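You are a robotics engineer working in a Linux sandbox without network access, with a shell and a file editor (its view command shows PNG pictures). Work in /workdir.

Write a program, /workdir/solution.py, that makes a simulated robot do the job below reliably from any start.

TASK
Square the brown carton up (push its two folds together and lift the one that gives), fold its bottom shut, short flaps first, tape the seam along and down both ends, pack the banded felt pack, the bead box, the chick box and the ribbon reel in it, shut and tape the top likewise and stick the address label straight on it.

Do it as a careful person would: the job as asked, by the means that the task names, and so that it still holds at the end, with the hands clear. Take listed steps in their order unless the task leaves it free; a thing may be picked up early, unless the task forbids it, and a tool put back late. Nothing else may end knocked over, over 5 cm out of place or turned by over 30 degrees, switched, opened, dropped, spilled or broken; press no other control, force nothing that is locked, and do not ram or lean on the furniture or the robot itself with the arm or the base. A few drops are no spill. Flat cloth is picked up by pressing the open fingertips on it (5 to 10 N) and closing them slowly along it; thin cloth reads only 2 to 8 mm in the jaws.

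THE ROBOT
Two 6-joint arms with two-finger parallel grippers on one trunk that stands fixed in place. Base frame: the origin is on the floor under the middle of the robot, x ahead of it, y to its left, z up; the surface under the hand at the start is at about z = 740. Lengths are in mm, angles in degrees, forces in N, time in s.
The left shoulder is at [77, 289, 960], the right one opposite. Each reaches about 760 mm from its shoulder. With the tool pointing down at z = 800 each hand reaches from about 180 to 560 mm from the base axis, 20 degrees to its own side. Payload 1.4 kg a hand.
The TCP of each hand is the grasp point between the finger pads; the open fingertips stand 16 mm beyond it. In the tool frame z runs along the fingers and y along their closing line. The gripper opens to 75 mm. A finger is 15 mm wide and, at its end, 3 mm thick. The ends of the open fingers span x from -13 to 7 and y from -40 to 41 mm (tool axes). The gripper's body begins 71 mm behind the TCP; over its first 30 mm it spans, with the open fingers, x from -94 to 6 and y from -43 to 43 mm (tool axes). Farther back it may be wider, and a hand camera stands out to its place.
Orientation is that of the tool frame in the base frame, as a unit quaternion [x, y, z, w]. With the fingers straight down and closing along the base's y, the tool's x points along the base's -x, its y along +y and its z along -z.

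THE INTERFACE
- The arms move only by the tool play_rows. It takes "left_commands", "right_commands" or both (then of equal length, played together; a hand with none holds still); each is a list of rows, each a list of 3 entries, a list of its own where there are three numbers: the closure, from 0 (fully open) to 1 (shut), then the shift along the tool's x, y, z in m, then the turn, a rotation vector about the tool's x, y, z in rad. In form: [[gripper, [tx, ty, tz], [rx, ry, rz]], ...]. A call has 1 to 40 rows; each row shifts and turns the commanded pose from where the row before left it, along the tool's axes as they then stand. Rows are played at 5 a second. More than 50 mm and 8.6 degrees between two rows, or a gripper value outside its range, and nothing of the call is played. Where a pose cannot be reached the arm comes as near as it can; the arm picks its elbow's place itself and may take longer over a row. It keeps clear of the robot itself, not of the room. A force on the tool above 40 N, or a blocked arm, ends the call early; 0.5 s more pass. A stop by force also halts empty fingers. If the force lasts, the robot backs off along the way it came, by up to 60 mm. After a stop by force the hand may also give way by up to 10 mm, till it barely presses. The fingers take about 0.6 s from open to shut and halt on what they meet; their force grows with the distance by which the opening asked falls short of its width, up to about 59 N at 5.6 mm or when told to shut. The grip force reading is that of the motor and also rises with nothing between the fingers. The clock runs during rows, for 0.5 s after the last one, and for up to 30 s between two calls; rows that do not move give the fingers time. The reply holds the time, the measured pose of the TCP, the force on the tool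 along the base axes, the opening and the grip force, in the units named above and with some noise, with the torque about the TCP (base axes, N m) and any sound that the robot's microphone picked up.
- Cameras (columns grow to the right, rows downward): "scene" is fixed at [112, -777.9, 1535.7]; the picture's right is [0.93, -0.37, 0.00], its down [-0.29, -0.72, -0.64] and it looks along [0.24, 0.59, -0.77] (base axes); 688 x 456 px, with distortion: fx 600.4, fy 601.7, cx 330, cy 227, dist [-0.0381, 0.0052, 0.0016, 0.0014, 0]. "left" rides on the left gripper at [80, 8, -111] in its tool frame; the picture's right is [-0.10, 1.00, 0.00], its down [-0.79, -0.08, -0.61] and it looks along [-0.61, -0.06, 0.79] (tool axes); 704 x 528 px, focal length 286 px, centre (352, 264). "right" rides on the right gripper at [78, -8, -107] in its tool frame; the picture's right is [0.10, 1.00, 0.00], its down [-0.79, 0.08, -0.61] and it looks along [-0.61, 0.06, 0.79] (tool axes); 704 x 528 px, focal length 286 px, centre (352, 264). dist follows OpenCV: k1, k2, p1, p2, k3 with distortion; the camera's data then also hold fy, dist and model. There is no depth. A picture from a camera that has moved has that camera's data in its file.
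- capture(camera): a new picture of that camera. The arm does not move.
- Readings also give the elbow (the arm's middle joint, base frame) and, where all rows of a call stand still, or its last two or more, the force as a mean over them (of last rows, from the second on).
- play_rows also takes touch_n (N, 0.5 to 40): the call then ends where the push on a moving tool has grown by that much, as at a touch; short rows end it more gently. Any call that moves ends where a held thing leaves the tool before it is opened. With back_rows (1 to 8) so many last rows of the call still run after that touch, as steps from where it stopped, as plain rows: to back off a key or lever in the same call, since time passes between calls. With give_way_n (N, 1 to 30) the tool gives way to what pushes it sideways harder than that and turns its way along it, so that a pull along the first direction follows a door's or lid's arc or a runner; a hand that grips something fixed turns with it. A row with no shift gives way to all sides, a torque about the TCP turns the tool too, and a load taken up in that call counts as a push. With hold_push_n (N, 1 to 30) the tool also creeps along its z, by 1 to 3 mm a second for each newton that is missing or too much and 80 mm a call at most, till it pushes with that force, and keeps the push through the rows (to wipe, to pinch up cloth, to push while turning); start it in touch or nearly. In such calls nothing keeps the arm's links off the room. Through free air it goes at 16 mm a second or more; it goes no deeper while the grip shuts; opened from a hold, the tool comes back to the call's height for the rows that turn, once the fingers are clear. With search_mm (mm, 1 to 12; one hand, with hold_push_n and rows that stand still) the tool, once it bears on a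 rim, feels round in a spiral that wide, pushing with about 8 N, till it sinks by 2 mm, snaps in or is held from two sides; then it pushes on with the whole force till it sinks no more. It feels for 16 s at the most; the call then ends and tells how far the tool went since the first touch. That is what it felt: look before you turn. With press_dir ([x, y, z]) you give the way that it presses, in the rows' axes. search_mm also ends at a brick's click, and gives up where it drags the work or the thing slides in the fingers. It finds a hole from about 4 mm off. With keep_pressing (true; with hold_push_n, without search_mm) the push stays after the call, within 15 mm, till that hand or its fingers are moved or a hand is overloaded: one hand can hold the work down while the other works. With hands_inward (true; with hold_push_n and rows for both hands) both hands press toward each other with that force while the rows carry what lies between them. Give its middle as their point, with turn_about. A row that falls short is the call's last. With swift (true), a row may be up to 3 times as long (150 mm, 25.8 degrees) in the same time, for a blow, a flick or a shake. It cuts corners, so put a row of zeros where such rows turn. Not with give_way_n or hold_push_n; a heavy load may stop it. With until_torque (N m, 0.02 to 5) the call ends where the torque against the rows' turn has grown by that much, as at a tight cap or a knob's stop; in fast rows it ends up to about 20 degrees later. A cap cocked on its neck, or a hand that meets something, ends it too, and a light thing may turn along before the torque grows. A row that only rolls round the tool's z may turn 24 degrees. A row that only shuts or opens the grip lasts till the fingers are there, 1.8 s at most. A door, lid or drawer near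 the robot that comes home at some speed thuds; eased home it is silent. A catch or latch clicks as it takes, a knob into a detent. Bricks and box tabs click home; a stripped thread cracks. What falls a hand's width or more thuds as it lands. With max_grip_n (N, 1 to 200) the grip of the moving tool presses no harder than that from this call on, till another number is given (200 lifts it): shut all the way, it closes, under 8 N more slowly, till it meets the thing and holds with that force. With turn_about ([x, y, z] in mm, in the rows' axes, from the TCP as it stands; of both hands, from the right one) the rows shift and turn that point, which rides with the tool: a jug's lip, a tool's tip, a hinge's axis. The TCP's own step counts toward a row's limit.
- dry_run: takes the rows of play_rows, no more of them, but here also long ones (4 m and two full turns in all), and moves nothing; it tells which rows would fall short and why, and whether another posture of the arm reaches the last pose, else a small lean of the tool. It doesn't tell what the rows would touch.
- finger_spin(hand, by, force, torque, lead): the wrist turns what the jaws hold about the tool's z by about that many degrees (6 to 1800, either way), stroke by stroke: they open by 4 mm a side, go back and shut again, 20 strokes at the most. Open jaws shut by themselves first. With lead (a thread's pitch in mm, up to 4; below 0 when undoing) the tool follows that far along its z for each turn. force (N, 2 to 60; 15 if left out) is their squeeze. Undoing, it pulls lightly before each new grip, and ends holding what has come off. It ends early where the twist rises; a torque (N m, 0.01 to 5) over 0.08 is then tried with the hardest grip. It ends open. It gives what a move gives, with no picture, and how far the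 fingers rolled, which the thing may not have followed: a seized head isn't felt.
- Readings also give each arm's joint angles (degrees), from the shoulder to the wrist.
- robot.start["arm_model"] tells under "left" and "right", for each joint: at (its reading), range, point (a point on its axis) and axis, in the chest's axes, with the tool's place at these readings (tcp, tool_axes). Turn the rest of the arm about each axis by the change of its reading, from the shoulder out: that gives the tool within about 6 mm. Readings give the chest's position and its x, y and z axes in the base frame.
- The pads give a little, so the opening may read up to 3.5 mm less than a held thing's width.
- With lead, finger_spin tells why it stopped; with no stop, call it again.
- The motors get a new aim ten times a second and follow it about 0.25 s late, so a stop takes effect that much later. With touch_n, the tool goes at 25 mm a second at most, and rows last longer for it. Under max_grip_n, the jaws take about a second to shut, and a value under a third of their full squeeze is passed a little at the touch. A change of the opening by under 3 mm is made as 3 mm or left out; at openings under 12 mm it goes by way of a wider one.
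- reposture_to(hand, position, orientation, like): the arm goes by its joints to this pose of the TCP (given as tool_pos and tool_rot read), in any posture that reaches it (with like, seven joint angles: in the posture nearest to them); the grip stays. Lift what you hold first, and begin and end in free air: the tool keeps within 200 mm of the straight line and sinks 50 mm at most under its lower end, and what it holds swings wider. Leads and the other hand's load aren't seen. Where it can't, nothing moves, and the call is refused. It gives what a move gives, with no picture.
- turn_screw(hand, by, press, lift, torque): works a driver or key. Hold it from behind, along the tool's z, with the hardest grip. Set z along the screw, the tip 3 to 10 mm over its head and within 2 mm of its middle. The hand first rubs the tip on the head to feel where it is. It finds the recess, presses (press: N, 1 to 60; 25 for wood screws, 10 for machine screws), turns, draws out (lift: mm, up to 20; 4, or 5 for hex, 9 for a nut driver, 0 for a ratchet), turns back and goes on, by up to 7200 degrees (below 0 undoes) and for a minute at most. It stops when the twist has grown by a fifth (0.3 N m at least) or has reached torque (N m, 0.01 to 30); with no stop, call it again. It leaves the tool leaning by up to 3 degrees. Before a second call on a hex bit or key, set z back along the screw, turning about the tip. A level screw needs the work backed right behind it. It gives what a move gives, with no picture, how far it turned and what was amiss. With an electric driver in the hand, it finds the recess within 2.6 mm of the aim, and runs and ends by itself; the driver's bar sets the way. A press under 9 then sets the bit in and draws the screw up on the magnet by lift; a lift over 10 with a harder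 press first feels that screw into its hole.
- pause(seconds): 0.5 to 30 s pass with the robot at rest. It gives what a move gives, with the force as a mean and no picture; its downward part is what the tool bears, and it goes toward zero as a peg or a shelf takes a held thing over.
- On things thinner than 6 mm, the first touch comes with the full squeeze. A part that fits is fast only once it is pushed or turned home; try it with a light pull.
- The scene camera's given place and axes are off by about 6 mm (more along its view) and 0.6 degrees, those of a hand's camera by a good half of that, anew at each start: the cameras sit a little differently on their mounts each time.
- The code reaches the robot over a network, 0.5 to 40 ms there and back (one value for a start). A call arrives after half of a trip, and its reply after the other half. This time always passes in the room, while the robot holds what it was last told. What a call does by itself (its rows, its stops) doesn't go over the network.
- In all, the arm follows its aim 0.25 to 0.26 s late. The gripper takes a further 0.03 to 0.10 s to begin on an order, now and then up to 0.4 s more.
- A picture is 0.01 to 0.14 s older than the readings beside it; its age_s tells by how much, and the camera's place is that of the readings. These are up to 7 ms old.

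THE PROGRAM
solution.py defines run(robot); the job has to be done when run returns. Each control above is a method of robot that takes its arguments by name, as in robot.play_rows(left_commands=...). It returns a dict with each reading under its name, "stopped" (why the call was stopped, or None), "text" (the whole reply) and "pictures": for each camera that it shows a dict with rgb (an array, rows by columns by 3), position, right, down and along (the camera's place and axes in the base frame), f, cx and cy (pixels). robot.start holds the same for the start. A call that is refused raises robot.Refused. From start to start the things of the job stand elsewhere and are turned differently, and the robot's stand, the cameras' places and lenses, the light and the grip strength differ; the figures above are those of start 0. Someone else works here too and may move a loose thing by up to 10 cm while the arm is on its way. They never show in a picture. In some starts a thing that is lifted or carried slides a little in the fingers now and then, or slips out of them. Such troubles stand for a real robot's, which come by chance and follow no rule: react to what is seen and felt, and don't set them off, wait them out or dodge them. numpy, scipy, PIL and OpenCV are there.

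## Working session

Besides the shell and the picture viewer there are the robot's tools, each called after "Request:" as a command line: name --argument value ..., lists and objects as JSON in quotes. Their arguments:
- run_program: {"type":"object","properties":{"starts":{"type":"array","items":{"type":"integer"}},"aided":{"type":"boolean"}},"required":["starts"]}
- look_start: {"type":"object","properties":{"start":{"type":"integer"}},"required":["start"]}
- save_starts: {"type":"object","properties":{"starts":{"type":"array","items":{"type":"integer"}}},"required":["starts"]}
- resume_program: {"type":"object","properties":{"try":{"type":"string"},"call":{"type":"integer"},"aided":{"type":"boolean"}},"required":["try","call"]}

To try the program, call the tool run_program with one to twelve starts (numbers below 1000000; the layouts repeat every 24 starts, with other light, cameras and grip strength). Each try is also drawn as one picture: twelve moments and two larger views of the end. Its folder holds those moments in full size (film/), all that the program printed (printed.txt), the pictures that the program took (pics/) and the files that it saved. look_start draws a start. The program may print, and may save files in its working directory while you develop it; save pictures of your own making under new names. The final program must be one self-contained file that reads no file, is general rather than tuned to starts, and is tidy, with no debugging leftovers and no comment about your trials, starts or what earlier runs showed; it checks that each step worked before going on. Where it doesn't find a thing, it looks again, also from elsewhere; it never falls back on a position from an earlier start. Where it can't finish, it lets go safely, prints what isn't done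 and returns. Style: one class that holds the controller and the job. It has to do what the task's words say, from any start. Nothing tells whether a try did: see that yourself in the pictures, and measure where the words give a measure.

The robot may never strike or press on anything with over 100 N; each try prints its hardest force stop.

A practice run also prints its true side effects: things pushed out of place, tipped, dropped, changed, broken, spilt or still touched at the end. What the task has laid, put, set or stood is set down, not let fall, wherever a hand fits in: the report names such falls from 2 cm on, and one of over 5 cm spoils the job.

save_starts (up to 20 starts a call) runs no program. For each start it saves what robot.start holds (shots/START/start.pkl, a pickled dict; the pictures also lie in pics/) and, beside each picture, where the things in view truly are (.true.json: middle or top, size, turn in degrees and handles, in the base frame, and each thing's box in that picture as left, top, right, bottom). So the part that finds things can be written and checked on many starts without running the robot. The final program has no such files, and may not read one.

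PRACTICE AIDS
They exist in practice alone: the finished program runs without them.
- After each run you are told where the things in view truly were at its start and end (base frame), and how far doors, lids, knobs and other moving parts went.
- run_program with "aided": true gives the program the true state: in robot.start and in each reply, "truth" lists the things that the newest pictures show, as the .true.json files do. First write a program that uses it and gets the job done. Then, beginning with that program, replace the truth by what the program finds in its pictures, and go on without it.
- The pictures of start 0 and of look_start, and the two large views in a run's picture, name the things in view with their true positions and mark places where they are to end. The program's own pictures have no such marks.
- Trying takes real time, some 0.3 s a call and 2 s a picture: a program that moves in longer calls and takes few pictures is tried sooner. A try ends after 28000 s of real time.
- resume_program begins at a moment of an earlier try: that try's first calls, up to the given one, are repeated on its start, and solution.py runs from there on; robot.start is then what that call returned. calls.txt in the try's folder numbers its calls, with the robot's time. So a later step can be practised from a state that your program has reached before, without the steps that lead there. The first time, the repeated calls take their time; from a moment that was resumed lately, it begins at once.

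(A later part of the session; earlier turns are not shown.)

```bash
cd /workdir && python3 - <<'E'
from ed import *
sub(35,'''                tasks[hand] = dict(knots=[dict(place=place, axes=ATTITUDES, dislike=dislike, blocks=self.surroundings())],
                                   point=CAMERA, opening=STROKE)
''','''                task = dict(knots=[dict(place=place, axes=ATTITUDES, dislike=dislike, blocks=self.surroundings())],
                            point=CAMERA, opening=STROKE)
                tasks.update({hand: task} if self.plan(hand, **task) else {})
        if not tasks:
            raise NoWay("the hands find no way to look")
''','"""Views of a spot from afar, one from each hand that is free."""','"""Views of a spot from afar, one from each hand that is free and can get there."""')
sub(10,'''class NoWay(Trouble):
    """The arms can't get at something."""
''','''class NoWay(Trouble):
    """The arms can't get at something."""


class Stuck(Exception):
    """A step has failed again and again."""
''')
sub(90,'''            raise Trouble(f"{ATTEMPTS} attempts''','''            raise Stuck(f"{ATTEMPTS} attempts''','except (Trouble, self.robot.Refused) as trouble:','except (Trouble, Stuck, self.robot.Refused) as trouble:')
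E
./fk.sh 2>&1 | cut -c1-220 | head -12
```

```text
[ 683.55626865 -334.1672165   105.75785241] [ 937.37449213 -100.          885.        ]
   right cost 3.1 margin 33 z [0.63 0.00 -0.78] [0.63 0.00 -0.78] x [-0.75 -0.26 -0.61] [-0.75 -0.26 -0.61] steps [0 0 0 0 0 0]
   right cost 3.1 margin 33 z [0.63 0.00 -0.78] [0.63 0.00 -0.78] x [-0.75 -0.26 -0.61] [-0.75 -0.26 -0.61] steps [0 0 0 0 0 0]
k6 [0 -0 -0][-0 -0 0] 241 483.6 BOX [443 -109 864] az140  bbf:52 btf:1 fbf:52 ftf:1 lbf:89 rbf:87 rw:90
   right cost 5.7 margin 36 z [0.44 0.00 -0.90] [0.44 0.00 -0.90] x [-0.44 -0.87 -0.22] [-0.44 -0.87 -0.22] steps []
   right cost 3.1 margin 33 z [0.63 0.00 -0.78] [0.63 0.00 -0.78] x [-0.75 -0.26 -0.61] [-0.75 -0.26 -0.61] steps [0 0 0 0 0 0]
   right cost 3.1 margin 33 z [0.63 0.00 -0.78] [0.63 0.00 -0.78] x [-0.75 -0.26 -0.61] [-0.75 -0.26 -0.61] steps [0 0 0 0 0 0]
k6 [0 -0 -0][-0 -0 0] 247 498.9 BOX [443 -109 864] az140  bbf:52 btf:1 fbf:52 ftf:1 lbf:89 rbf:87 rw:90
   right cost 5.7 margin 36 z [0.44 0.00 -0.90] [0.44 0.00 -0.90] x [-0.44 -0.87 -0.22] [-0.44 -0.87 -0.22] steps []
   right cost 3.1 margin 33 z [0.63 0.00 -0.78] [0.63 0.00 -0.78] x [-0.75 -0.26 -0.61] [-0.75 -0.26 -0.61] steps [0 0 0 0 0 0]
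   right cost 3.1 margin 33 z [0.63 0.00 -0.78] [0.63 0.00 -0.78] x [-0.75 -0.26 -0.61] [-0.75 -0.26 -0.61] steps [0 0 0 0 0 0]
k6 [0 -0 -0][-0 -0 0] 253 514.2 BOX [443 -109 864] az140  bbf:52 btf:1 fbf:52 ftf:1 lbf:89 rbf:87 rw:90
```

Request:
resume_program --try "107_start22" --call 236 --aided true

```text
start 22: the program ran to its end; ended at 772 s after 150 calls; force stops 0; side effects: none; picture: runs/114_start22/film.png
truly, at the start (base frame, mm): brown carton middle [445.0, -317.0, 742.0], turned -95.0 degrees; banded felt pack middle [603.0, -108.0, 753.0], turned -18.0 degrees; brown carton inside top [403.0, -313.0, 818.0], turned -95.0 degrees; bead box middle [342.0, -93.0, 754.0], turned 87.0 degrees; chick box middle [451.0, 205.0, 757.0], turned -143.0 degrees; ribbon reel middle [458.0, 15.0, 752.0], turned 172.0 degrees; address label middle [617.0, 71.0, 815.0], turned -91.0 degrees; brown carton left bottom flap middle [366.0, -275.0, 748.0], turned to 0.0 degrees (shut 90.0, open 0.0); brown carton front bottom flap middle [359.0, -310.0, 742.0], turned to 0.0 degrees (shut 90.0, open 0.0); brown carton left wall middle [448.0, -282.0, 748.0], turned to 2.0 degrees (shut 90.0, open 0.0); brown carton back bottom flap middle [346.0, -459.0, 751.0], turned to 0.0 degrees (shut 90.0, open 0.0); brown carton left top flap middle [530.0, -289.0, 748.0], turned to 0.0 degrees (shut 90.0, open 0.0); brown carton back wall middle [432.0, -466.0, 751.0], turned to 178.0 degrees (shut 90.0, open 0.0); brown carton front top flap middle [531.0, -324.0, 742.0], turned to 0.0 degrees (shut 90.0, open 0.0); brown carton back top flap middle [518.0, -474.0, 751.0], turned to 0.0 degrees (shut 90.0, open 0.0)
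truly, at the end (base frame, mm): brown carton middle [393.0, -166.0, 864.0], turned -37.0 degrees; banded felt pack middle [341.0, 133.0, 753.0], turned 120.0 degrees; brown carton inside top [439.0, -105.0, 906.0], turned -37.0 degrees; bead box middle [480.0, 123.0, 754.0], turned -150.0 degrees; chick box middle [451.0, 205.0, 757.0], turned -143.0 degrees; ribbon reel middle [584.0, 209.0, 752.0], turned 53.0 degrees; address label middle [617.0, 71.0, 815.0], turned -91.0 degrees; brown carton back bottom flap middle [462.0, -74.0, 912.0], turned to 90.3 degrees (shut 90.0, open 0.0); brown carton left bottom flap middle [380.0, -61.0, 908.0], turned to 90.0 degrees (shut 90.0, open 0.0); brown carton front bottom flap middle [416.0, -136.0, 912.0], turned to 90.3 degrees (shut 90.0, open 0.0); brown carton right bottom flap middle [498.0, -149.0, 908.0], turned to 90.0 degrees (shut 90.0, open 0.0); brown carton back wall middle [485.0, -43.0, 864.0], turned to 90.1 degrees (shut 90.0, open 0.0); brown carton left wall middle [349.0, -38.0, 864.0], turned to 89.9 degrees (shut 90.0, open 0.0); brown carton right wall middle [529.0, -171.0, 864.0], turned to 89.9 degrees (shut 90.0, open 0.0); brown carton back top flap middle [485.0, -43.0, 778.0], turned to 0.2 degrees (shut 90.0, open 0.0); brown carton left top flap middle [349.0, -38.0, 782.0], turned to -0.0 degrees (shut 90.0, open 0.0)
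truly, parts that move: brown carton left bottom flap turns from 90 (shut) to 0 (open) degrees: 0 at the start, -1 to 146.1 on the way, 90 at the end; brown carton front bottom flap turns from 90 (shut) to 0 (open) degrees: 0 at the start, 0 to 90.3 on the way, 90.3 at the end; brown carton left wall turns from 90 (shut) to 0 (open) degrees: 2 at the start, 2 to 135 on the way, 89.9 at the end; brown carton back bottom flap turns from 90 (shut) to 0 (open) degrees: 0 at the start, -19.1 to 90.3 on the way, 90.3 at the end; brown carton left top flap turns from 90 (shut) to 0 (open) degrees: 0 at the start, 0 to 0 on the way, -0 at the end; brown carton back wall turns from 90 (shut) to 0 (open) degrees: 178 at the start, 45 to 178 on the way, 90.1 at the end; brown carton front top flap turns from 90 (shut) to 0 (open) degrees: 0 at the start, -1.3 to 4.4 on the way, 0.7 at the end; brown carton back top flap turns from 90 (shut) to 0 (open) degrees: 0 at the start, -0.1 to 8.3 on the way, 0.2 at the end
```

```bash
cd /workdir && cat runs/114_start22/log.txt | grep -v cost | cut -c1-200 | head -70
```

```text
[ 683.55626865 -334.1672165   105.75785241] [ 937.37449213 -100.          885.        ]
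239 472.7    fit gun 1 x1 0.94 [687 -335 106] d [3 -1 1]
k6 [-0 -1 -7][-0 0 2] 242 485.1 BOX [443 -109 864] az140  bbf:52 btf:1 fbf:52 ftf:1 lbf:89
244 487.5    fit gun 1 x1 0.97 [644 -317 106] d [-43 18 -0]
246 492.2    fit gun 1 x1 0.83 [647 -317 107] d [3 -1 1]
Trouble while trying to turn the tape gun to the hand: the hands find no way to the gun.
251 498.8    fit carton 2 x1 0.96 [437 -102 0 -0 90 90 54 55 0 -1 1 -2] d [2 -2 0]
251 498.8 BOX [442 -109 864] az140  bbf:52 btf:1 fbf:52 lbf:89 rbf:87 rw:90
254 507.3    fit gun 1 x1 0.96 [645 -316 106] d [-1 2 -1]
k6 [1 -1 -7][-1 -0 2] 257 518.1 BOX [443 -109 864] az140  bbf:52 fbf:52 ftf:1 rbf:87 rw:90
  !! 258  {'left hand out of reach, approached as far as the arm can': 'row 31 (row 31: joint 6 at its end (1 is at the shoulder); short by 38.0 mm and 3.0 degrees)'}
261 534.7    fit gun 2 x1 0.92 [624 -313 105] d [-21 3 -2]
264 544.2    fit gun 1 x1 0.73 [626 -314 106] d [2 -0 1]
264 544.2    fit gun 1 x1 0.69 [634 -316 105] d [9 -3 0]
k8 [5 5 11][1 -5 -7] 269 557.2 BOX [0 0 0] az0  
272 559.6    fit gun 1 x1 0.47 [553 -681 18] d [3 -3 -0]
272 559.6    fit gun 1 x1 0.59 [560 -684 18] d [10 -6 -1]
274 561.9    fit gun 1 x1 0.97 [560 -678 19] d [-0 6 2]
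281 568.5 gun iou 0.980 area 42014 41706 shift [-1.2 0.0] true [5 -1 -2]
283 573.7    fit carton 1 x1 0.98 [444 -96 1 -3 90 90 54 53 0 -1 1 -2] d [7 6 1]
k1 [-5 4 -10][-0 -0 1] 284 574.9 BOX [462 -94 864] az143  bbf:52 fbf:52 ftf:-1 lbf:88 rbf:87 rw:90
k2 [-21 14 -30][1 -0 -2] 285 577.0 BOX [472 -78 864] az139  bbf:52 fbf:52 ftf:-1 lbf:88 rbf:87 rw:90
k3 [-20 15 -21][2 -1 -7] 286 578.5 BOX [473 -77 864] az139  bbf:52 fbf:52 ftf:-1 lbf:88 rbf:87 rw:90
k4 [-22 13 -13][5 -3 -14] 287 580.0 BOX [472 -79 865] az139  bbf:52 fbf:52 lbf:88 rbf:87 rw:90
289 588.7 -145  -3  -3 at [-129 39 -10] tau-2 F [0.0 0.7 1.7] sh [0 0 0] slip [1 8 -1] box [-11 -40 -2] 139 bbf:52 fbf:52 lbf:88 rbf:87 rw:90 gap118
290 589.8 -134  -3  -3 at [-121 36 -2] tau-3 F [-0.0 0.4 1.6] sh [0 0 0] slip [1 8 -2] box [-11 -40 -2] 139 bbf:52 fbf:52 lbf:88 rbf:87 rw:90 gap112
291 589.8 gun iou 0.915 area 42014 40901 shift [-5.6 0.6] true [1 8 -2]
292 591.8 -125  -3  -3 at [-114 35 -1] tau-3 F [3.0 0.3 1.6] sh [-0 0 0] slip [1 11 -1] box [-8 -40 -2] 139 bbf:52 fbf:51 lbf:89 rbf:89 rw:92 gap102
293 593.0 -125  -3  -3 at [-113 35 -1] tau-3 F [4.5 0.3 1.6] sh [-0 0 0] slip [1 11 0] box [-8 -39 -2] 139 bbf:52 fbf:51 lbf:89 rbf:89 rw:92 gap100
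294 594.1 -125  -3  -3 at [-111 35 -1] tau-3 F [6.0 0.5 1.8] sh [0 0 0] slip [0 12 -0] box [-8 -39 -2] 139 bbf:52 fbf:51 lbf:89 rbf:89 rw:92 gap99
295 595.0 -125  -3  -3 at [-109 34 -1] tau-3 F [7.0 0.6 1.8] sh [1 0 0] slip [-0 13 1] box [-8 -39 -2] 139 bbf:52 fbf:51 lbf:89 rbf:89 rw:92 gap98
296 596.0 -125  -3  -3 at [-108 34 -0] tau-3 F [7.9 0.6 1.7] sh [1 0 0] slip [1 14 1] box [-8 -39 -2] 139 bbf:52 fbf:51 lbf:89 rbf:89 rw:92 gap97
297 597.7 -125  12  -3 at [-110 35 11] tau-4 F [5.6 1.0 2.5] sh [2 0 0] slip [0 12 1] box [-8 -39 -2] 139 bbf:52 fbf:51 lbf:89 rbf:89 rw:92 gap102
298 599.2 -125  30  -3 at [-112 35 31] tau-4 F [5.1 0.9 2.6] sh [1 0 0] slip [0 11 -0] box [-8 -39 -2] 139 bbf:52 fbf:51 lbf:89 rbf:89 rw:92 gap104
299 600.5 -125  43  -3 at [-112 34 45] tau-4 F [4.5 1.0 2.7] sh [1 0 0] slip [1 10 0] box [-8 -39 -2] 139 bbf:52 fbf:51 lbf:89 rbf:89 rw:92 gap102
300 602.0 -125  48  -3 at [-110 31 56] tau-3 F [1.6 0.8 1.7] sh [1 0 0] slip [0 7 -0] box [-8 -39 -2] 139 bbf:52 fbf:51 ftf:1 lbf:89 rbf:89 rw:92 gap99
Trouble while trying to tape the bottom: the tape didn't take on the end wall.
309 626.0    fit carton 2 x1 0.87 [436 -49 -5 0 90 90 90 90 0 -1 1 -0] d [-1 53 -5]
309 626.0    fit carton 2 x11 0.87 [436 -49 -5 0 90 90 90 90 0 -1 1 -0] d [-1 53 -5]
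309 626.0    fit carton 2 x1 0.96 [435 -50 -6 -1 90 90 54 54 0 -1 1 -0] d [-2 51 -6]
309 626.0 BOX [442 -56 864] az134  bbf:52 btf:1 fbf:51 lbf:89 rbf:87 rw:90
312 634.1    fit carton 2 x1 0.96 [435 -52 -0 -0 90 90 52 51 -0 -1 1 -0] d [-0 -1 -0]
k7 [2 -2 -2][1 -0 0] [-2 3 -0][-3 -4 3] 313 639.9 BOX [439 -106 864] az143  bbf:51 fbf:51 ftf:1 lbf:88
316 645.0    fit carton 2 x1 0.98 [433 -98 3 -2 90 90 54 54 -0 -0 1 -0] d [8 2 3]
316 645.0 BOX [439 -106 864] az143  bbf:51 fbf:51 lbf:88 rbf:87 rw:90
319 654.2    fit gun 1 x1 0.97 [555 -680 20] d [4 -2 1]
326 661.0 gun iou 0.977 area 41516 41309 shift [-0.6 -0.3] true [5 -9 -2]
328 664.7    fit carton 1 x1 0.92 [433 -98 -0 -1 90 90 51 51 -0 -0 1 -0] d [1 -0 -0]
k1 [1 -2 -0][0 -1 0] 329 666.2 BOX [439 -106 864] az143  bbf:51 fbf:51 ftf:1 lbf:88 rbf:87 rw:90
k2 [-5 3 -11][0 -1 -4] 330 668.6 BOX [439 -105 864] az143  bbf:65 fbf:66 lbf:88 rbf:88 rw:90
k3 [-5 5 -10][1 -1 -9] 331 670.3 BOX [439 -105 864] az143  bbf:79 fbf:80 lbf:89 rbf:89 rw:90
k4 [-7 6 -11][0 -0 -13] 332 671.8 BOX [439 -106 864] az143  bbf:90 fbf:90 lbf:90 rbf:90 rw:90
334 680.5 -145  -3  -3 at [-129 1 -6] tau-2 F [-0.1 -0.3 0.6] sh [0 0 0] slip [2 8 -0] box [-10 2 -3] 143 bbf:90 fbf:90 lbf:90 rbf:90 rw:90 gap110
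335 681.7 -134  -3  -3 at [-123 -3 -4] tau-3 F [-0.1 0.3 1.5] sh [0 0 0] slip [2 8 -0] box [-10 2 -3] 143 bbf:90 fbf:90 lbf:90 rbf:90 rw:90 gap101
336 681.7 gun iou 0.939 area 41516 40677 shift [-3.7 0.1] true [2 8 -0]
337 683.6 -125  -3  -3 at [-113 -3 -1] tau-3 F [3.1 0.4 1.9] sh [-1 0 0] slip [1 10 0] box [-10 2 -3] 143 bbf:90 fbf:90 lbf:90 rbf:90 rw:90 gap93
338 684.7 -125  -3  -3 at [-112 -3 -0] tau-3 F [4.5 0.4 1.9] sh [-1 0 0] slip [1 12 0] box [-10 2 -3] 143 bbf:90 fbf:90 lbf:90 rbf:90 rw:90 gap91
339 685.9 -125  -3  -3 at [-109 -3 -0] tau-3 F [6.0 0.4 2.0] sh [-0 0 0] slip [1 13 1] box [-10 2 -3] 143 bbf:90 fbf:90 lbf:90 rbf:90 rw:90 gap90
340 686.8 -125  -3  -3 at [-108 -4 0] tau-3 F [7.0 0.4 2.0] sh [-0 0 0] slip [1 13 1] box [-10 2 -3] 143 bbf:90 fbf:90 lbf:90 rbf:90 rw:90 gap90
341 687.7 -125  -3  -3 at [-107 -3 1] tau-3 F [8.0 0.4 1.9] sh [0 0 0] slip [1 14 1] box [-9 2 -3] 143 bbf:90 fbf:90 lbf:90 rbf:90 rw:90 gap89
342 689.4 -125  12  -3 at [-110 -2 12] tau-3 F [5.6 0.5 2.4] sh [0 0 0] slip [1 12 1] box [-9 2 -3] 143 bbf:90 fbf:90 lbf:90 rbf:90 rw:90 gap97
343 690.9 -125  30  -3 at [-110 -3 31] tau-3 F [5.1 0.8 2.9] sh [0 0 0] slip [1 11 0] box [-9 2 -3] 143 bbf:90 fbf:90 lbf:90 rbf:90 rw:90 gap98
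344 692.2 -125  43  -3 at [-111 -3 45] tau-4 F [4.6 1.0 3.2] sh [0 0 0] slip [1 10 1] box [-9 2 -3] 143 bbf:90 fbf:90 lbf:90 rbf:90 rw:90 gap95
345 693.8 -125  48  -3 at [-106 -5 59] tau-3 F [1.4 0.3 1.5] sh [0 0 0] slip [1 8 1] box [-9 2 -3] 143 bbf:90 fbf:90 lbf:90 rbf:90 rw:90 gap89
346 694.7 -126  58  -3 at [-102 -3 63] tau-2 F [0.2 0.1 0.8] sh [0 0 0] slip [1 7 0] box [-9 2 -3] 143 bbf:90 fbf:90 lbf:90 rbf:90 rw:90 gap87
347 695.4 -118  62  -3 at [-103 -4 63] tau-2 F [0.0 0.7 1.4] sh [0 0 0] slip [2 6 -0] box [-9 2 -3] 143 bbf:90 fbf:90 lbf:90 rbf:90 rw:90 gap88
348 696.3 -107  62  -3 at [-96 -2 64] tau-3 F [-0.0 0.8 1.7] sh [0 0 0] slip [2 7 0] box [-9 2 -3] 143 bbf:90 fbf:90 lbf:90 rbf:90 rw:90 gap80
349 697.0 -103  61  -3 at [-92 -3 64] tau-3 F [-0.1 0.8 1.7] sh [0 0 0] slip [2 6 -0] box [-9 2 -3] 143 bbf:90 fbf:90 lbf:90 rbf:90 rw:90 gap76
350 698.4 -101  61  -3 at [-91 -3 63] tau-3 F [-0.0 1.0 -0.7] sh [0 0 -2] slip [1 6 -0] box [-9 2 -3] 143 bbf:90 fbf:90 lbf:90 rbf:90 rw:90 gap75
351 699.9  -97  61  -3 at [-91 -2 61] tau-4 F [0.2 0.7 -4.0] sh [0 0 -2] slip [-1 7 -0] box [-9 2 -3] 143 bbf:90 fbf:90 lbf:90 rbf:90 rw:90 gap74
```

```bash
cd /workdir && tail -12 runs/114_start22/log.txt | cut -c1-170; python3 - <<'E'
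import glob,re,numpy as np
D=[]
for d in sorted(glob.glob('runs/107_start*')):
    L=open(d+'/log.txt').read().split('\n'); step=0
    for i,l in enumerate(L):
        m=re.search(r'== step (\d+)',l)
        if m: step=int(m.group(1))+1
        m=re.search(r'^\s*(\d+) .*fit carton (\d) x1 ([\d.]+) .* d \[(.*)\]',l)
        if m:
            nxt=[x for x in L[i+1:i+5] if x.split()[:1]==[m.group(1)]]
            if not any('BOX' in x for x in nxt): D.append((step,int(m.group(2)),float(m.group(3)),*map(float,m.group(4).split()),int(d.split('start')[1]),int(m.group(1))))
D=np.array(D); s=np.hypot(D[:,3],D[:,4])
for st in sorted(set(D[:,0])):
    k=D[:,0]==st; print(int(st),k.sum(),'median %.1f'%np.median(s[k]),'top',[(int(r[6]),int(r[7]),r[2],list(map(int,r[3:6]))) for r in D[k][np.argsort(-s[k])[:3]]])
E
```

```text
372 738.1  125  -1 -52 at [128 -1 1] tau-52 F [-5.4 -2.2 -0.6] sh [-0 0 -1] slip [5 -4 -7] box [-9 2 -3] 143 bbf:90 fbf:90 lbf:90 rbf:90 rw:90 gap71
373 739.6  125  -1 -44 at [127 3 -2] tau-45 F [-2.6 -1.4 0.4] sh [-0 0 -1] slip [6 -3 -7] box [-9 2 -3] 143 bbf:90 fbf:90 lbf:90 rbf:90 rw:90 gap63
  !! 374  {'heard': 'snap'}
374 741.3  125  -2 -37 at [128 1 -1] tau-38 F [-3.0 -0.8 1.0] sh [-0 0 -1] slip [6 -3 -6] box [-9 2 -3] 143 bbf:90 fbf:90 lbf:90 rbf:90 rw:90 gap56
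375 743.2  130   0 -40 at [145 -0 1] tau-40 F [-1.2 -2.1 0.0] sh [-0 0 -1] slip [8 -2 -5] box [-9 2 -3] 143 bbf:90 fbf:90 lbf:90 rbf:90 rw:90 gap65
376 744.5  165  40 -40 at [174 -0 40] tau-41 F [-0.2 -0.6 1.3] sh [-0 0 -1] slip [6 -2 -5] box [-9 2 -3] 143 bbf:90 fbf:90 lbf:90 rbf:90 rw:90 gap70
   left cost 3.6 margin 30 z [0.11 -0.62 -0.78] [0.11 -0.62 -0.78] x [-0.98 -0.19 0.01] [-0.98 -0.19 0.01] steps []
   right cost 1.6 margin 22 z [0.25 0.36 -0.90] [0.25 0.36 -0.90] x [-0.72 -0.56 -0.42] [-0.72 -0.56 -0.42] steps []
386 772.1    fit carton 2 x1 0.98 [432 -99 -0 -1 90 90 90 90 0 -1 1 -0] d [-0 -1 -0]
386 772.1 BOX [439 -105 864] az143  bbf:90 fbf:90 lbf:90 rbf:90 rw:90
386 772.1 == step 7 tape the bottom cpu 25
337.34614968299866
2 44 median 1.7 top [(15, 117, np.float64(0.99), [11, -17, -1]), (54, 87, np.float64(0.99), [19, 0, 2]), (52, 57, np.float64(0.99), [14, -3, -1])]
3 12 median 0.0 top [(15, 141, np.float64(0.98), [-1, 0, 1]), (20, 131, np.float64(0.98), [-1, 0, 1]), (48, 96, np.float64(0.97), [-1, 0, 0])]
4 12 median 1.2 top [(54, 130, np.float64(0.99), [-3, -1, -1]), (48, 107, np.float64(0.94), [2, -1, 0]), (50, 98, np.float64(0.99), [2, -1, -1])]
5 12 median 1.4 top [(54, 147, np.float64(0.93), [-3, 1, -2]), (22, 151, np.float64(0.94), [-2, 2, -2]), (48, 123, np.float64(0.96), [-1, 1, 0])]
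6 20 median 1.4 top [(16, 147, np.float64(0.96), [-1, 2, -2]), (16, 237, np.float64(0.95), [-1, 2, -1]), (16, 207, np.float64(0.96), [0, 2, -1])]
7 16 median 1.0 top [(49, 214, np.float64(0.95), [2, 0, 0]), (19, 166, np.float64(0.91), [-1, -1, 0]), (54, 189, np.float64(0.93), [-1, 1, 0])]
8 10 median 2.1 top [(19, 226, np.float64(0.96), [3, -1, 0]), (21, 227, np.float64(0.97), [3, -1, -1]), (15, 271, np.float64(0.92), [2, -2, 0])]
9 10 median 1.4 top [(50, 223, np.float64(0.96), [-2, -2, 2]), (19, 234, np.float64(0.95), [-1, -1, 0]), (21, 235, np.float64(0.94), [1, -1, 0])]
10 11 median 1.0 top [(49, 316, np.float64(0.91), [-1, -1, 0]), (48, 276, np.float64(0.86), [-1, -1, 1]), (15, 313, np.float64(0.9), [-1, 0, 0])]
11 9 median 1.0 top [(49, 352, np.float64(0.95), [-2, 0, 0]), (21, 288, np.float64(0.9), [1, 1, 0]), (20, 323, np.float64(0.94), [-1, 0, 0])]
12 9 median 1.4 top [(49, 388, np.float64(0.99), [-2, -2, 0]), (19, 340, np.float64(0.95), [-2, -1, 0]), (48, 374, np.float64(0.95), [-1, -2, 1])]
13 9 median 1.0 top [(49, 424, np.float64(0.99), [-1, -2, 0]), (19, 376, np.float64(0.93), [-1, -1, 0]), (52, 606, np.float64(0.99), [-1, -1, 0])]
15 18 median 1.0 top [(48, 434, np.float64(0.92), [-1, -3, 0]), (50, 361, np.float64(0.99), [2, -2, 1]), (48, 422, np.float64(0.98), [1, -2, 0])]
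16 9 median 1.4 top [(48, 450, np.float64(0.95), [2, 1, 3]), (20, 419, np.float64(0.99), [1, 1, 0]), (21, 400, np.float64(0.96), [1, 1, 0])]
17 11 median 1.4 top [(50, 404, np.float64(0.92), [7, 7, -2]), (52, 661, np.float64(0.93), [2, 1, 0]), (54, 455, np.float64(0.99), [1, 2, 0])]
18 10 median 0.5 top [(19, 458, np.float64(0.98), [-2, -1, 0]), (49, 506, np.float64(0.95), [1, 1, 0]), (52, 688, np.float64(0.96), [0, 1, 0])]
20 9 median 1.0 top [(19, 535, np.float64(0.98), [1, 2, 0]), (21, 520, np.float64(0.95), [1, -2, -1]), (20, 539, np.float64(0.96), [1, -1, 0])]
```

```bash
cd /workdir && python3 - <<'E'
from ed import *
sub(35,'return score > FAIR_MATCH and np.abs(arguments - model["guess"])[:3] @ vec(1, 1, 2) < 20','return score > FAIR_MATCH and np.linalg.norm((arguments - model["guess"])[:3] * vec(1, 1, 1.5)) < 7')
E
cat > /tmp/j6.py <<'E'
import sys; sys.path.insert(0,'/workdir')
from x3 import *
g=Dev(None,None,at=(114,257,22))
old=g.rows
def rows(hand,q):
    if hand=='left': 
        for r in q[::3]: print(f0(r))
    return old(hand,q)
g.rows=rows
g.overview(g.corners('gun').mean(0))
st=load_state(114,258,22); print(st['reading']['left_joint angles'])
E
python3 /tmp/j6.py
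```

```text
[-20 -10 100 60 90 0]
[-25 -14 113 46 77 3]
[-25 -15 113 37 74 -3]
[-22 -13 102 30 78 -14]
[-18 -12 91 24 83 -25]
[-0 -3 87 16 95 -33]
[16 4 83 8 106 -41]
[26 4 75 2 111 -53]
[37 5 66 -5 116 -66]
[49 5 57 -12 121 -80]
[63 6 46 -21 127 -96]
[73 9 40 -27 131 -108]
[71 17 43 -24 128 -109]
[70 24 47 -21 126 -110]
[69 26 48 -21 125 -110]
[68 34 52 -18 123 -111]
[66 41 55 -16 121 -112]
[65 48 58 -13 118 -113]
[64 55 62 -11 116 -114]
[62 62 65 -8 114 -115]
[61 70 67 -5 112 -115]
[62 82 39 10 113 -115]
[79.2, -18.5, 0.0, 80.7, -60.3, 124.0, -117.3]
```

```bash
cd /workdir && cat > /tmp/j6.py <<'E'
import sys; sys.path.insert(0,'/workdir')
from x3 import *
g=Dev(None,None,at=(114,257,22)); g.forget('carton')
sight=ATTITUDES@SIGHT
for x in (300,450,600):
  row=[]
  for y in (-750,-600,-450,-300,-150,0,150,300):
    c=[]
    for hand in SIDE:
        wish = unit((0.5 * X - 0.8 * SIDE[hand] * Y) - 1.4 * Z); place = A(x,y,760) - 340 * sight
        dislike = 40 * (1 - sight @ wish) + ((g.solve(hand, place, ATTITUDES, CAMERA) - PARKED) ** 2).sum(1) / 2500
        w=g.plan(hand,[dict(place=place, axes=ATTITUDES, dislike=dislike, blocks=g.surroundings())],CAMERA,75); c.append('%.0f'%w['cost'] if w else '-')
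    row.append('/'.join(c))
  print(x,row)
E
python3 /tmp/j6.py; grep -n -B1 -A75 "== step 6" runs/107_start52/log.txt | cut -c1-190 | grep -v "fit carton" | head -70
```

```text
300 ['-/10', '23/6', '11/3', '6/1', '3/1', '1/2', '1/3', '2/6']
450 ['-/11', '-/6', '12/3', '6/2', '4/1', '2/2', '1/3', '2/6']
600 ['-/13', '-/7', '18/5', '10/3', '6/3', '4/3', '3/6', '4/10']
28-139 297.9 BOX [413 -116 864] az144  bbf:40 btf:1 fbf:50 lbf:89 rbf:88 rw:92
29:139 297.9 == step 6 fold the bottom's long flaps cpu 3
30-142 306.4    fit gun 1 x1 0.98 [624 -522 32] d [-0 -0 -0]
31-149 312.9 gun iou 0.985 area 44000 43871 shift [-1.2 -0.3] true [-6 -1 -2]
33-159 333.4 gun iou 0.924 area 44000 42962 shift [-6.6 0.1] true [1 -2 7]
34-  !! 181  {'heard': 'rip, rip'}
35-  !! 189  {'heard': 'snap'}
36-  !! 197  {'heard': 'snap'}
37-Trouble while trying to tape the bottom: the tape broke on the seam.
39-210 425.4 BOX [424 -96 864] az145  bbf:90 btf:2 fbf:90 lbf:90 rbf:90 rw:91
40-213 434.0    fit gun 1 x1 0.98 [618 -523 32] d [-1 -0 -0]
41-220 440.8 gun iou 0.983 area 45033 45101 shift [-1.2 -0.1] true [-7 -1 -2]
43-230 460.7 gun iou 0.888 area 45033 41974 shift [-3.2 2.5] true [0 -2 5]
44-Trouble while trying to tape the bottom: the tape didn't take on the end wall.
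46-248 495.3 BOX [401 -87 864] az143  bbf:90 btf:-1 fbf:90 lbf:90 rbf:90 rw:91
47-251 503.7    fit gun 1 x1 0.98 [620 -522 33] d [1 1 -0]
48-258 510.4 gun iou 0.985 area 44872 44579 shift [-1.1 -0.5] true [-3 -1 -1]
50-268 530.4 gun iou 0.918 area 44872 43798 shift [-6.6 -0.4] true [2 -1 6]
51-  !! 306  {'heard': 'snap'}
52-  !! 311 stopped in row 33 (right hand): the held thing left the tool; the commanded pose is now the measured one {}
53-Trouble while trying to tape the bottom: the gun has slipped out of the fingers.
54-316 617.6    fit gun 2 x1 0.93 [651 -568 27] d [31 -45 -6]
56-320 626.8 BOX [402 -86 864] az143  bbf:90 fbf:90 lbf:90 rbf:90 rw:91
57-323 636.3    fit gun 1 x1 0.97 [652 -569 27] d [1 -1 1]
58-331 644.9    fit gun 1 x1 0.97 [622 -526 32] d [2 -3 -1]
59-333 646.4    fit gun 1 x1 0.97 [623 -528 31] d [1 -2 -1]
60-340 653.0 gun iou 0.982 area 45304 44898 shift [-1.3 -0.6] true [-6 -4 -1]
62-350 672.8 gun iou 0.932 area 45304 44006 shift [-6.2 -0.6] true [1 -1 5]
63-  !! 372  {'heard': 'snap, rip'}
64-  !! 388  {'heard': 'snap'}
65-Trouble while trying to tape the bottom: the tape broke on the seam.
67-401 765.3 BOX [404 -91 864] az143  bbf:90 fbf:90 lbf:90 rbf:90 rw:91
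68-404 774.1    fit gun 1 x1 0.99 [621 -524 32] d [2 -1 -1]
69-411 780.7 gun iou 0.985 area 44494 44302 shift [-1.2 -0.5] true [-5 -3 -1]
71-421 800.8 gun iou 0.917 area 44494 43414 shift [-7.4 -0.2] true [1 -2 6]
72-  !! 445  {'heard': 'rip, rip'}
73-  !! 459  {'heard': 'snap'}
75-470 888.1 BOX [404 -91 864] az143  bbf:90 fbf:90 lbf:90 rbf:90 rw:91
76-470 888.1 == step 7 tape the bottom cpu 26
79-477 910.3 BOX [433 -87 854] az75 x[-0.00 -0.02 -1.00]z[-0.99 0.12 0.00] bbf:90 fbf:90 ftf:1 lbf:90 rbf:90 rw:91
80-          skew 82
81-477 910.3 == step 8 lay the carton down cpu 4
84-488 938.2 BOX [406 -278 790] az172  bbf:90 fbf:90 ftf:1 ltf:1 rw:91
85-488 938.2 == step 9 stand it top up cpu 2
86-491 943.5    fit felt pack 1 x1 0.97 [491 291 152] d [2 0 1]
87-506 967.8    fit felt pack 1 x1 0.97 [401 -39 5] d [1 1 -0]
89-524 991.1 inside felt pack True
90-524 991.1 felt [3 36 20] 0; bead [-147 325 14] 158; chick [11 419 17] -99; ribbon [-165 577 12] -103;
91-524 991.1 == step 10 pack the felt pack cpu 3
92-526 995.1    fit bead box 1 x1 0.96 [314 69 151] d [-3 1 -6]
94-544 1017.6 inside bead box True
95-544 1017.6 felt [3 36 20] 0; bead [0 40 47] 179; chick [11 419 17] -99; ribbon [-165 577 12] -103;
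96-544 1017.6 == step 11 pack the bead box cpu 2
97-547 1023.5    fit chick box 1 x1 0.96 [481 141 73] d [1 -0 -0]
98-562 1048.2    fit chick box 1 x1 0.96 [401 -38 5] d [1 2 0]
100-580 1071.9 inside chick box True
101-580 1071.9 felt [3 36 20] 0; bead [0 40 47] 179; chick [2 -37 25] -1; ribbon [-165 577 12] -103;
102-580 1071.9 == step 12 pack the chick box cpu 3
103-583 1076.1    fit ribbon reel 1 x1 0.86 [328 322 -2] d [1 -1 0]
104-598 1102.8    fit ribbon reel 1 x1 0.86 [399 -41 -19] d [-1 -1 1]
```

```bash
cd /workdir && python3 - <<'E'
from ed import *
sub(35,'''                tasks.update({hand: task} if self.plan(hand, **task) else {})
''','''                way = self.plan(hand, **task)
                tasks.update({hand: task} if way and way["cost"] < 16 else {})
''')
E
cat tp.py; python3 tp.py 107 52 156 200 | cut -c1-150
```

```text
"tp.py RUN START first last : roller and left tip, call by call"
import sys; sys.path.insert(0,'/workdir')
from x3 import *
r,k,a,b=map(int,sys.argv[1:5])
for c in range(a,b+1):
    try: st=load_state(r,c,k)
    except Exception as e: continue
    g=Dev(None,None,at=1); g.__dict__.update(st)
    if c==a: C,B=g.box; B=B*A(-1,-1,1)
    p,R=g.pose('right',None,g.gun_in_hand[0]); G=B.T@R@g.gun_in_hand[1]
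    l=g.pose('left',None,TIP)[0]; rd=g.reading
    print(c,'%.0f'%rd['t'],'roller',f0(B.T@(p-C)),'tau%.0f'%arctan(G[0,0],-G[2,0]),'lean%.0f'%arctan(G[1,0],-G[2,0]),'F',f0(B.T@g.push('right',g.gun_in_hand[0])),'m%.0f'%margin(g.aim['right']),'L',f0(B.T@(l-C)),f0(B.T@g.push('left',TIP)),'w%.1f'%rd['right_grip_width'],rd.get('heard') or '',(rd.get('stopped') or '')[:40])
156 331 roller [-150 3 -13] tau-1 lean1 F [-1 1 6] m32 L [9 3 46] [-1 -2 -14] w21.8  
157 332 roller [-143 1 -11] tau-2 lean1 F [-1 1 6] m33 L [9 3 46] [-1 -2 -14] w21.8  
158 333 roller [-134 2 -4] tau-2 lean1 F [-1 0 6] m33 L [9 3 46] [-1 -2 -14] w21.8  
159 333 roller [-134 2 -4] tau-2 lean1 F [-1 0 6] m33 L [9 3 46] [-1 -2 -14] w21.8  
160 335 roller [-116 0 -4] tau-1 lean0 F [2 1 6] m31 L [9 3 46] [-1 -2 -14] w21.8  
161 337 roller [-114 0 -3] tau-2 lean0 F [4 1 6] m30 L [9 3 46] [-1 -2 -14] w21.8  
162 338 roller [-112 -0 -3] tau-2 lean-0 F [5 1 6] m29 L [9 3 46] [-1 -2 -14] w21.8  
163 339 roller [-111 -0 -3] tau-2 lean-0 F [6 1 6] m28 L [9 3 46] [-1 -2 -14] w21.8  
164 340 roller [-107 -1 -3] tau-2 lean-0 F [7 2 6] m27 L [12 3 45] [-1 -2 -15] w21.8  
165 342 roller [-109 3 9] tau-2 lean1 F [5 1 6] m29 L [12 3 45] [-1 -2 -15] w21.8 rip 
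166 343 roller [-110 1 27] tau-2 lean0 F [4 2 7] m30 L [12 3 45] [-1 -2 -15] w21.8 rip 
167 344 roller [-110 0 43] tau-3 lean0 F [4 2 7] m30 L [12 3 45] [-1 -2 -15] w21.8  
168 346 roller [-107 -3 53] tau-2 lean-1 F [1 2 6] m33 L [12 3 45] [-1 -2 -15] w21.8  
169 347 roller [-108 0 60] tau-2 lean0 F [-0 1 5] m34 L [12 3 45] [-1 -2 -15] w21.8  
170 348 roller [-106 1 62] tau-2 lean0 F [-0 1 6] m35 L [12 3 45] [-1 -2 -15] w21.8  
171 348 roller [-93 -1 65] tau-2 lean0 F [-1 0 5] m36 L [12 3 44] [-1 -2 -15] w21.8  
172 349 roller [-90 -0 64] tau-2 lean0 F [-1 0 4] m37 L [12 3 44] [-1 -2 -14] w21.8  
173 350 roller [-90 -1 61] tau-2 lean0 F [-1 1 3] m37 L [12 2 43] [-1 -2 -14] w21.8  
174 352 roller [-89 -0 60] tau-3 lean0 F [-0 1 0] m39 L [12 2 43] [-1 -2 -14] w21.8 rip 
175 353 roller [-87 -1 59] tau-4 lean0 F [0 1 -3] m40 L [11 2 43] [-1 -2 -14] w21.8  
176 355 roller [-79 0 59] tau-4 lean0 F [1 1 -5] m41 L [11 2 43] [-1 -2 -14] w21.8 rip 
177 358 roller [-79 0 59] tau-4 lean0 F [1 1 -5] m41 L [56 1 104] [1 -0 0] w21.8  
178 361 roller [-79 0 59] tau-4 lean0 F [1 1 -5] m41 L [349 -382 161] [0 0 0] w21.8  
179 363 roller [-41 -0 59] tau-11 lean0 F [1 1 -4] m49 L [349 -383 161] [0 0 1] w21.8 rip 
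180 365 roller [-15 -1 59] tau-22 lean0 F [1 2 -3] m49 L [350 -382 161] [0 0 1] w21.8 rip 
181 367 roller [13 0 60] tau-32 lean1 F [2 2 -3] m40 L [350 -382 161] [0 0 1] w21.8 rip, rip 
182 369 roller [42 1 61] tau-42 lean1 F [4 3 -3] m34 L [350 -382 161] [0 0 1] w21.8  
183 371 roller [72 4 61] tau-50 lean1 F [5 3 -2] m31 L [350 -382 161] [0 1 1] w21.8  
184 373 roller [96 3 61] tau-53 lean1 F [6 4 -1] m32 L [350 -382 161] [0 1 1] w21.8  
185 376 roller [96 3 61] tau-53 lean1 F [6 4 -1] m32 L [-27 -40 97] [0 1 -1] w21.8  
186 380 roller [97 3 60] tau-53 lean1 F [6 4 -1] m32 L [-19 -38 40] [0 -0 -13] w21.8  
187 381 roller [106 2 61] tau-53 lean1 F [6 4 -1] m33 L [-19 -37 40] [0 -0 -13] w21.8  
188 382 roller [113 1 61] tau-53 lean1 F [6 4 1] m34 L [-19 -37 40] [0 -0 -13] w21.8  
189 384 roller [130 1 55] tau-52 lean0 F [5 5 6] m36 L [-19 -37 40] [0 -0 -13] w21.8 snap 
190 385 roller [134 5 46] tau-52 lean2 F [3 4 6] m35 L [-19 -37 40] [0 -0 -13] w21.8  
191 386 roller [133 4 40] tau-52 lean2 F [-0 3 6] m34 L [-19 -38 40] [0 -0 -13] w21.8  
192 387 roller [127 3 40] tau-52 lean2 F [-2 3 6] m33 L [-22 -38 40] [1 -0 -13] w21.8  
193 388 roller [125 1 30] tau-52 lean1 F [-4 2 5] m30 L [-24 -38 40] [1 -0 -12] w21.8  
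194 389 roller [125 -1 15] tau-52 lean1 F [-3 3 5] m28 L [-24 -38 40] [1 -0 -12] w21.8 rip 
195 390 roller [126 -1 -1] tau-52 lean0 F [-3 3 5] m26 L [-24 -39 40] [1 -0 -12] w21.8 rip 
196 392 roller [126 2 -7] tau-44 lean1 F [1 6 8] m28 L [-24 -38 40] [1 -0 -12] w21.8  
197 393 roller [126 4 -7] tau-38 lean1 F [-1 6 9] m29 L [-24 -39 40] [1 -0 -12] w21.8 snap 
198 395 roller [128 11 -5] tau-41 lean3 F [2 4 9] m30 L [-24 -39 40] [1 -0 -12] w21.8  
199 397 roller [157 7 46] tau-42 lean2 F [3 3 7] m40 L [-24 -39 40] [1 -0 -12] w21.8  
200 399 roller [157 7 46] tau-42 lean2 F [3 3 7] m40 L [-26 -38 91] [0 -0 -0] w21.8  
```

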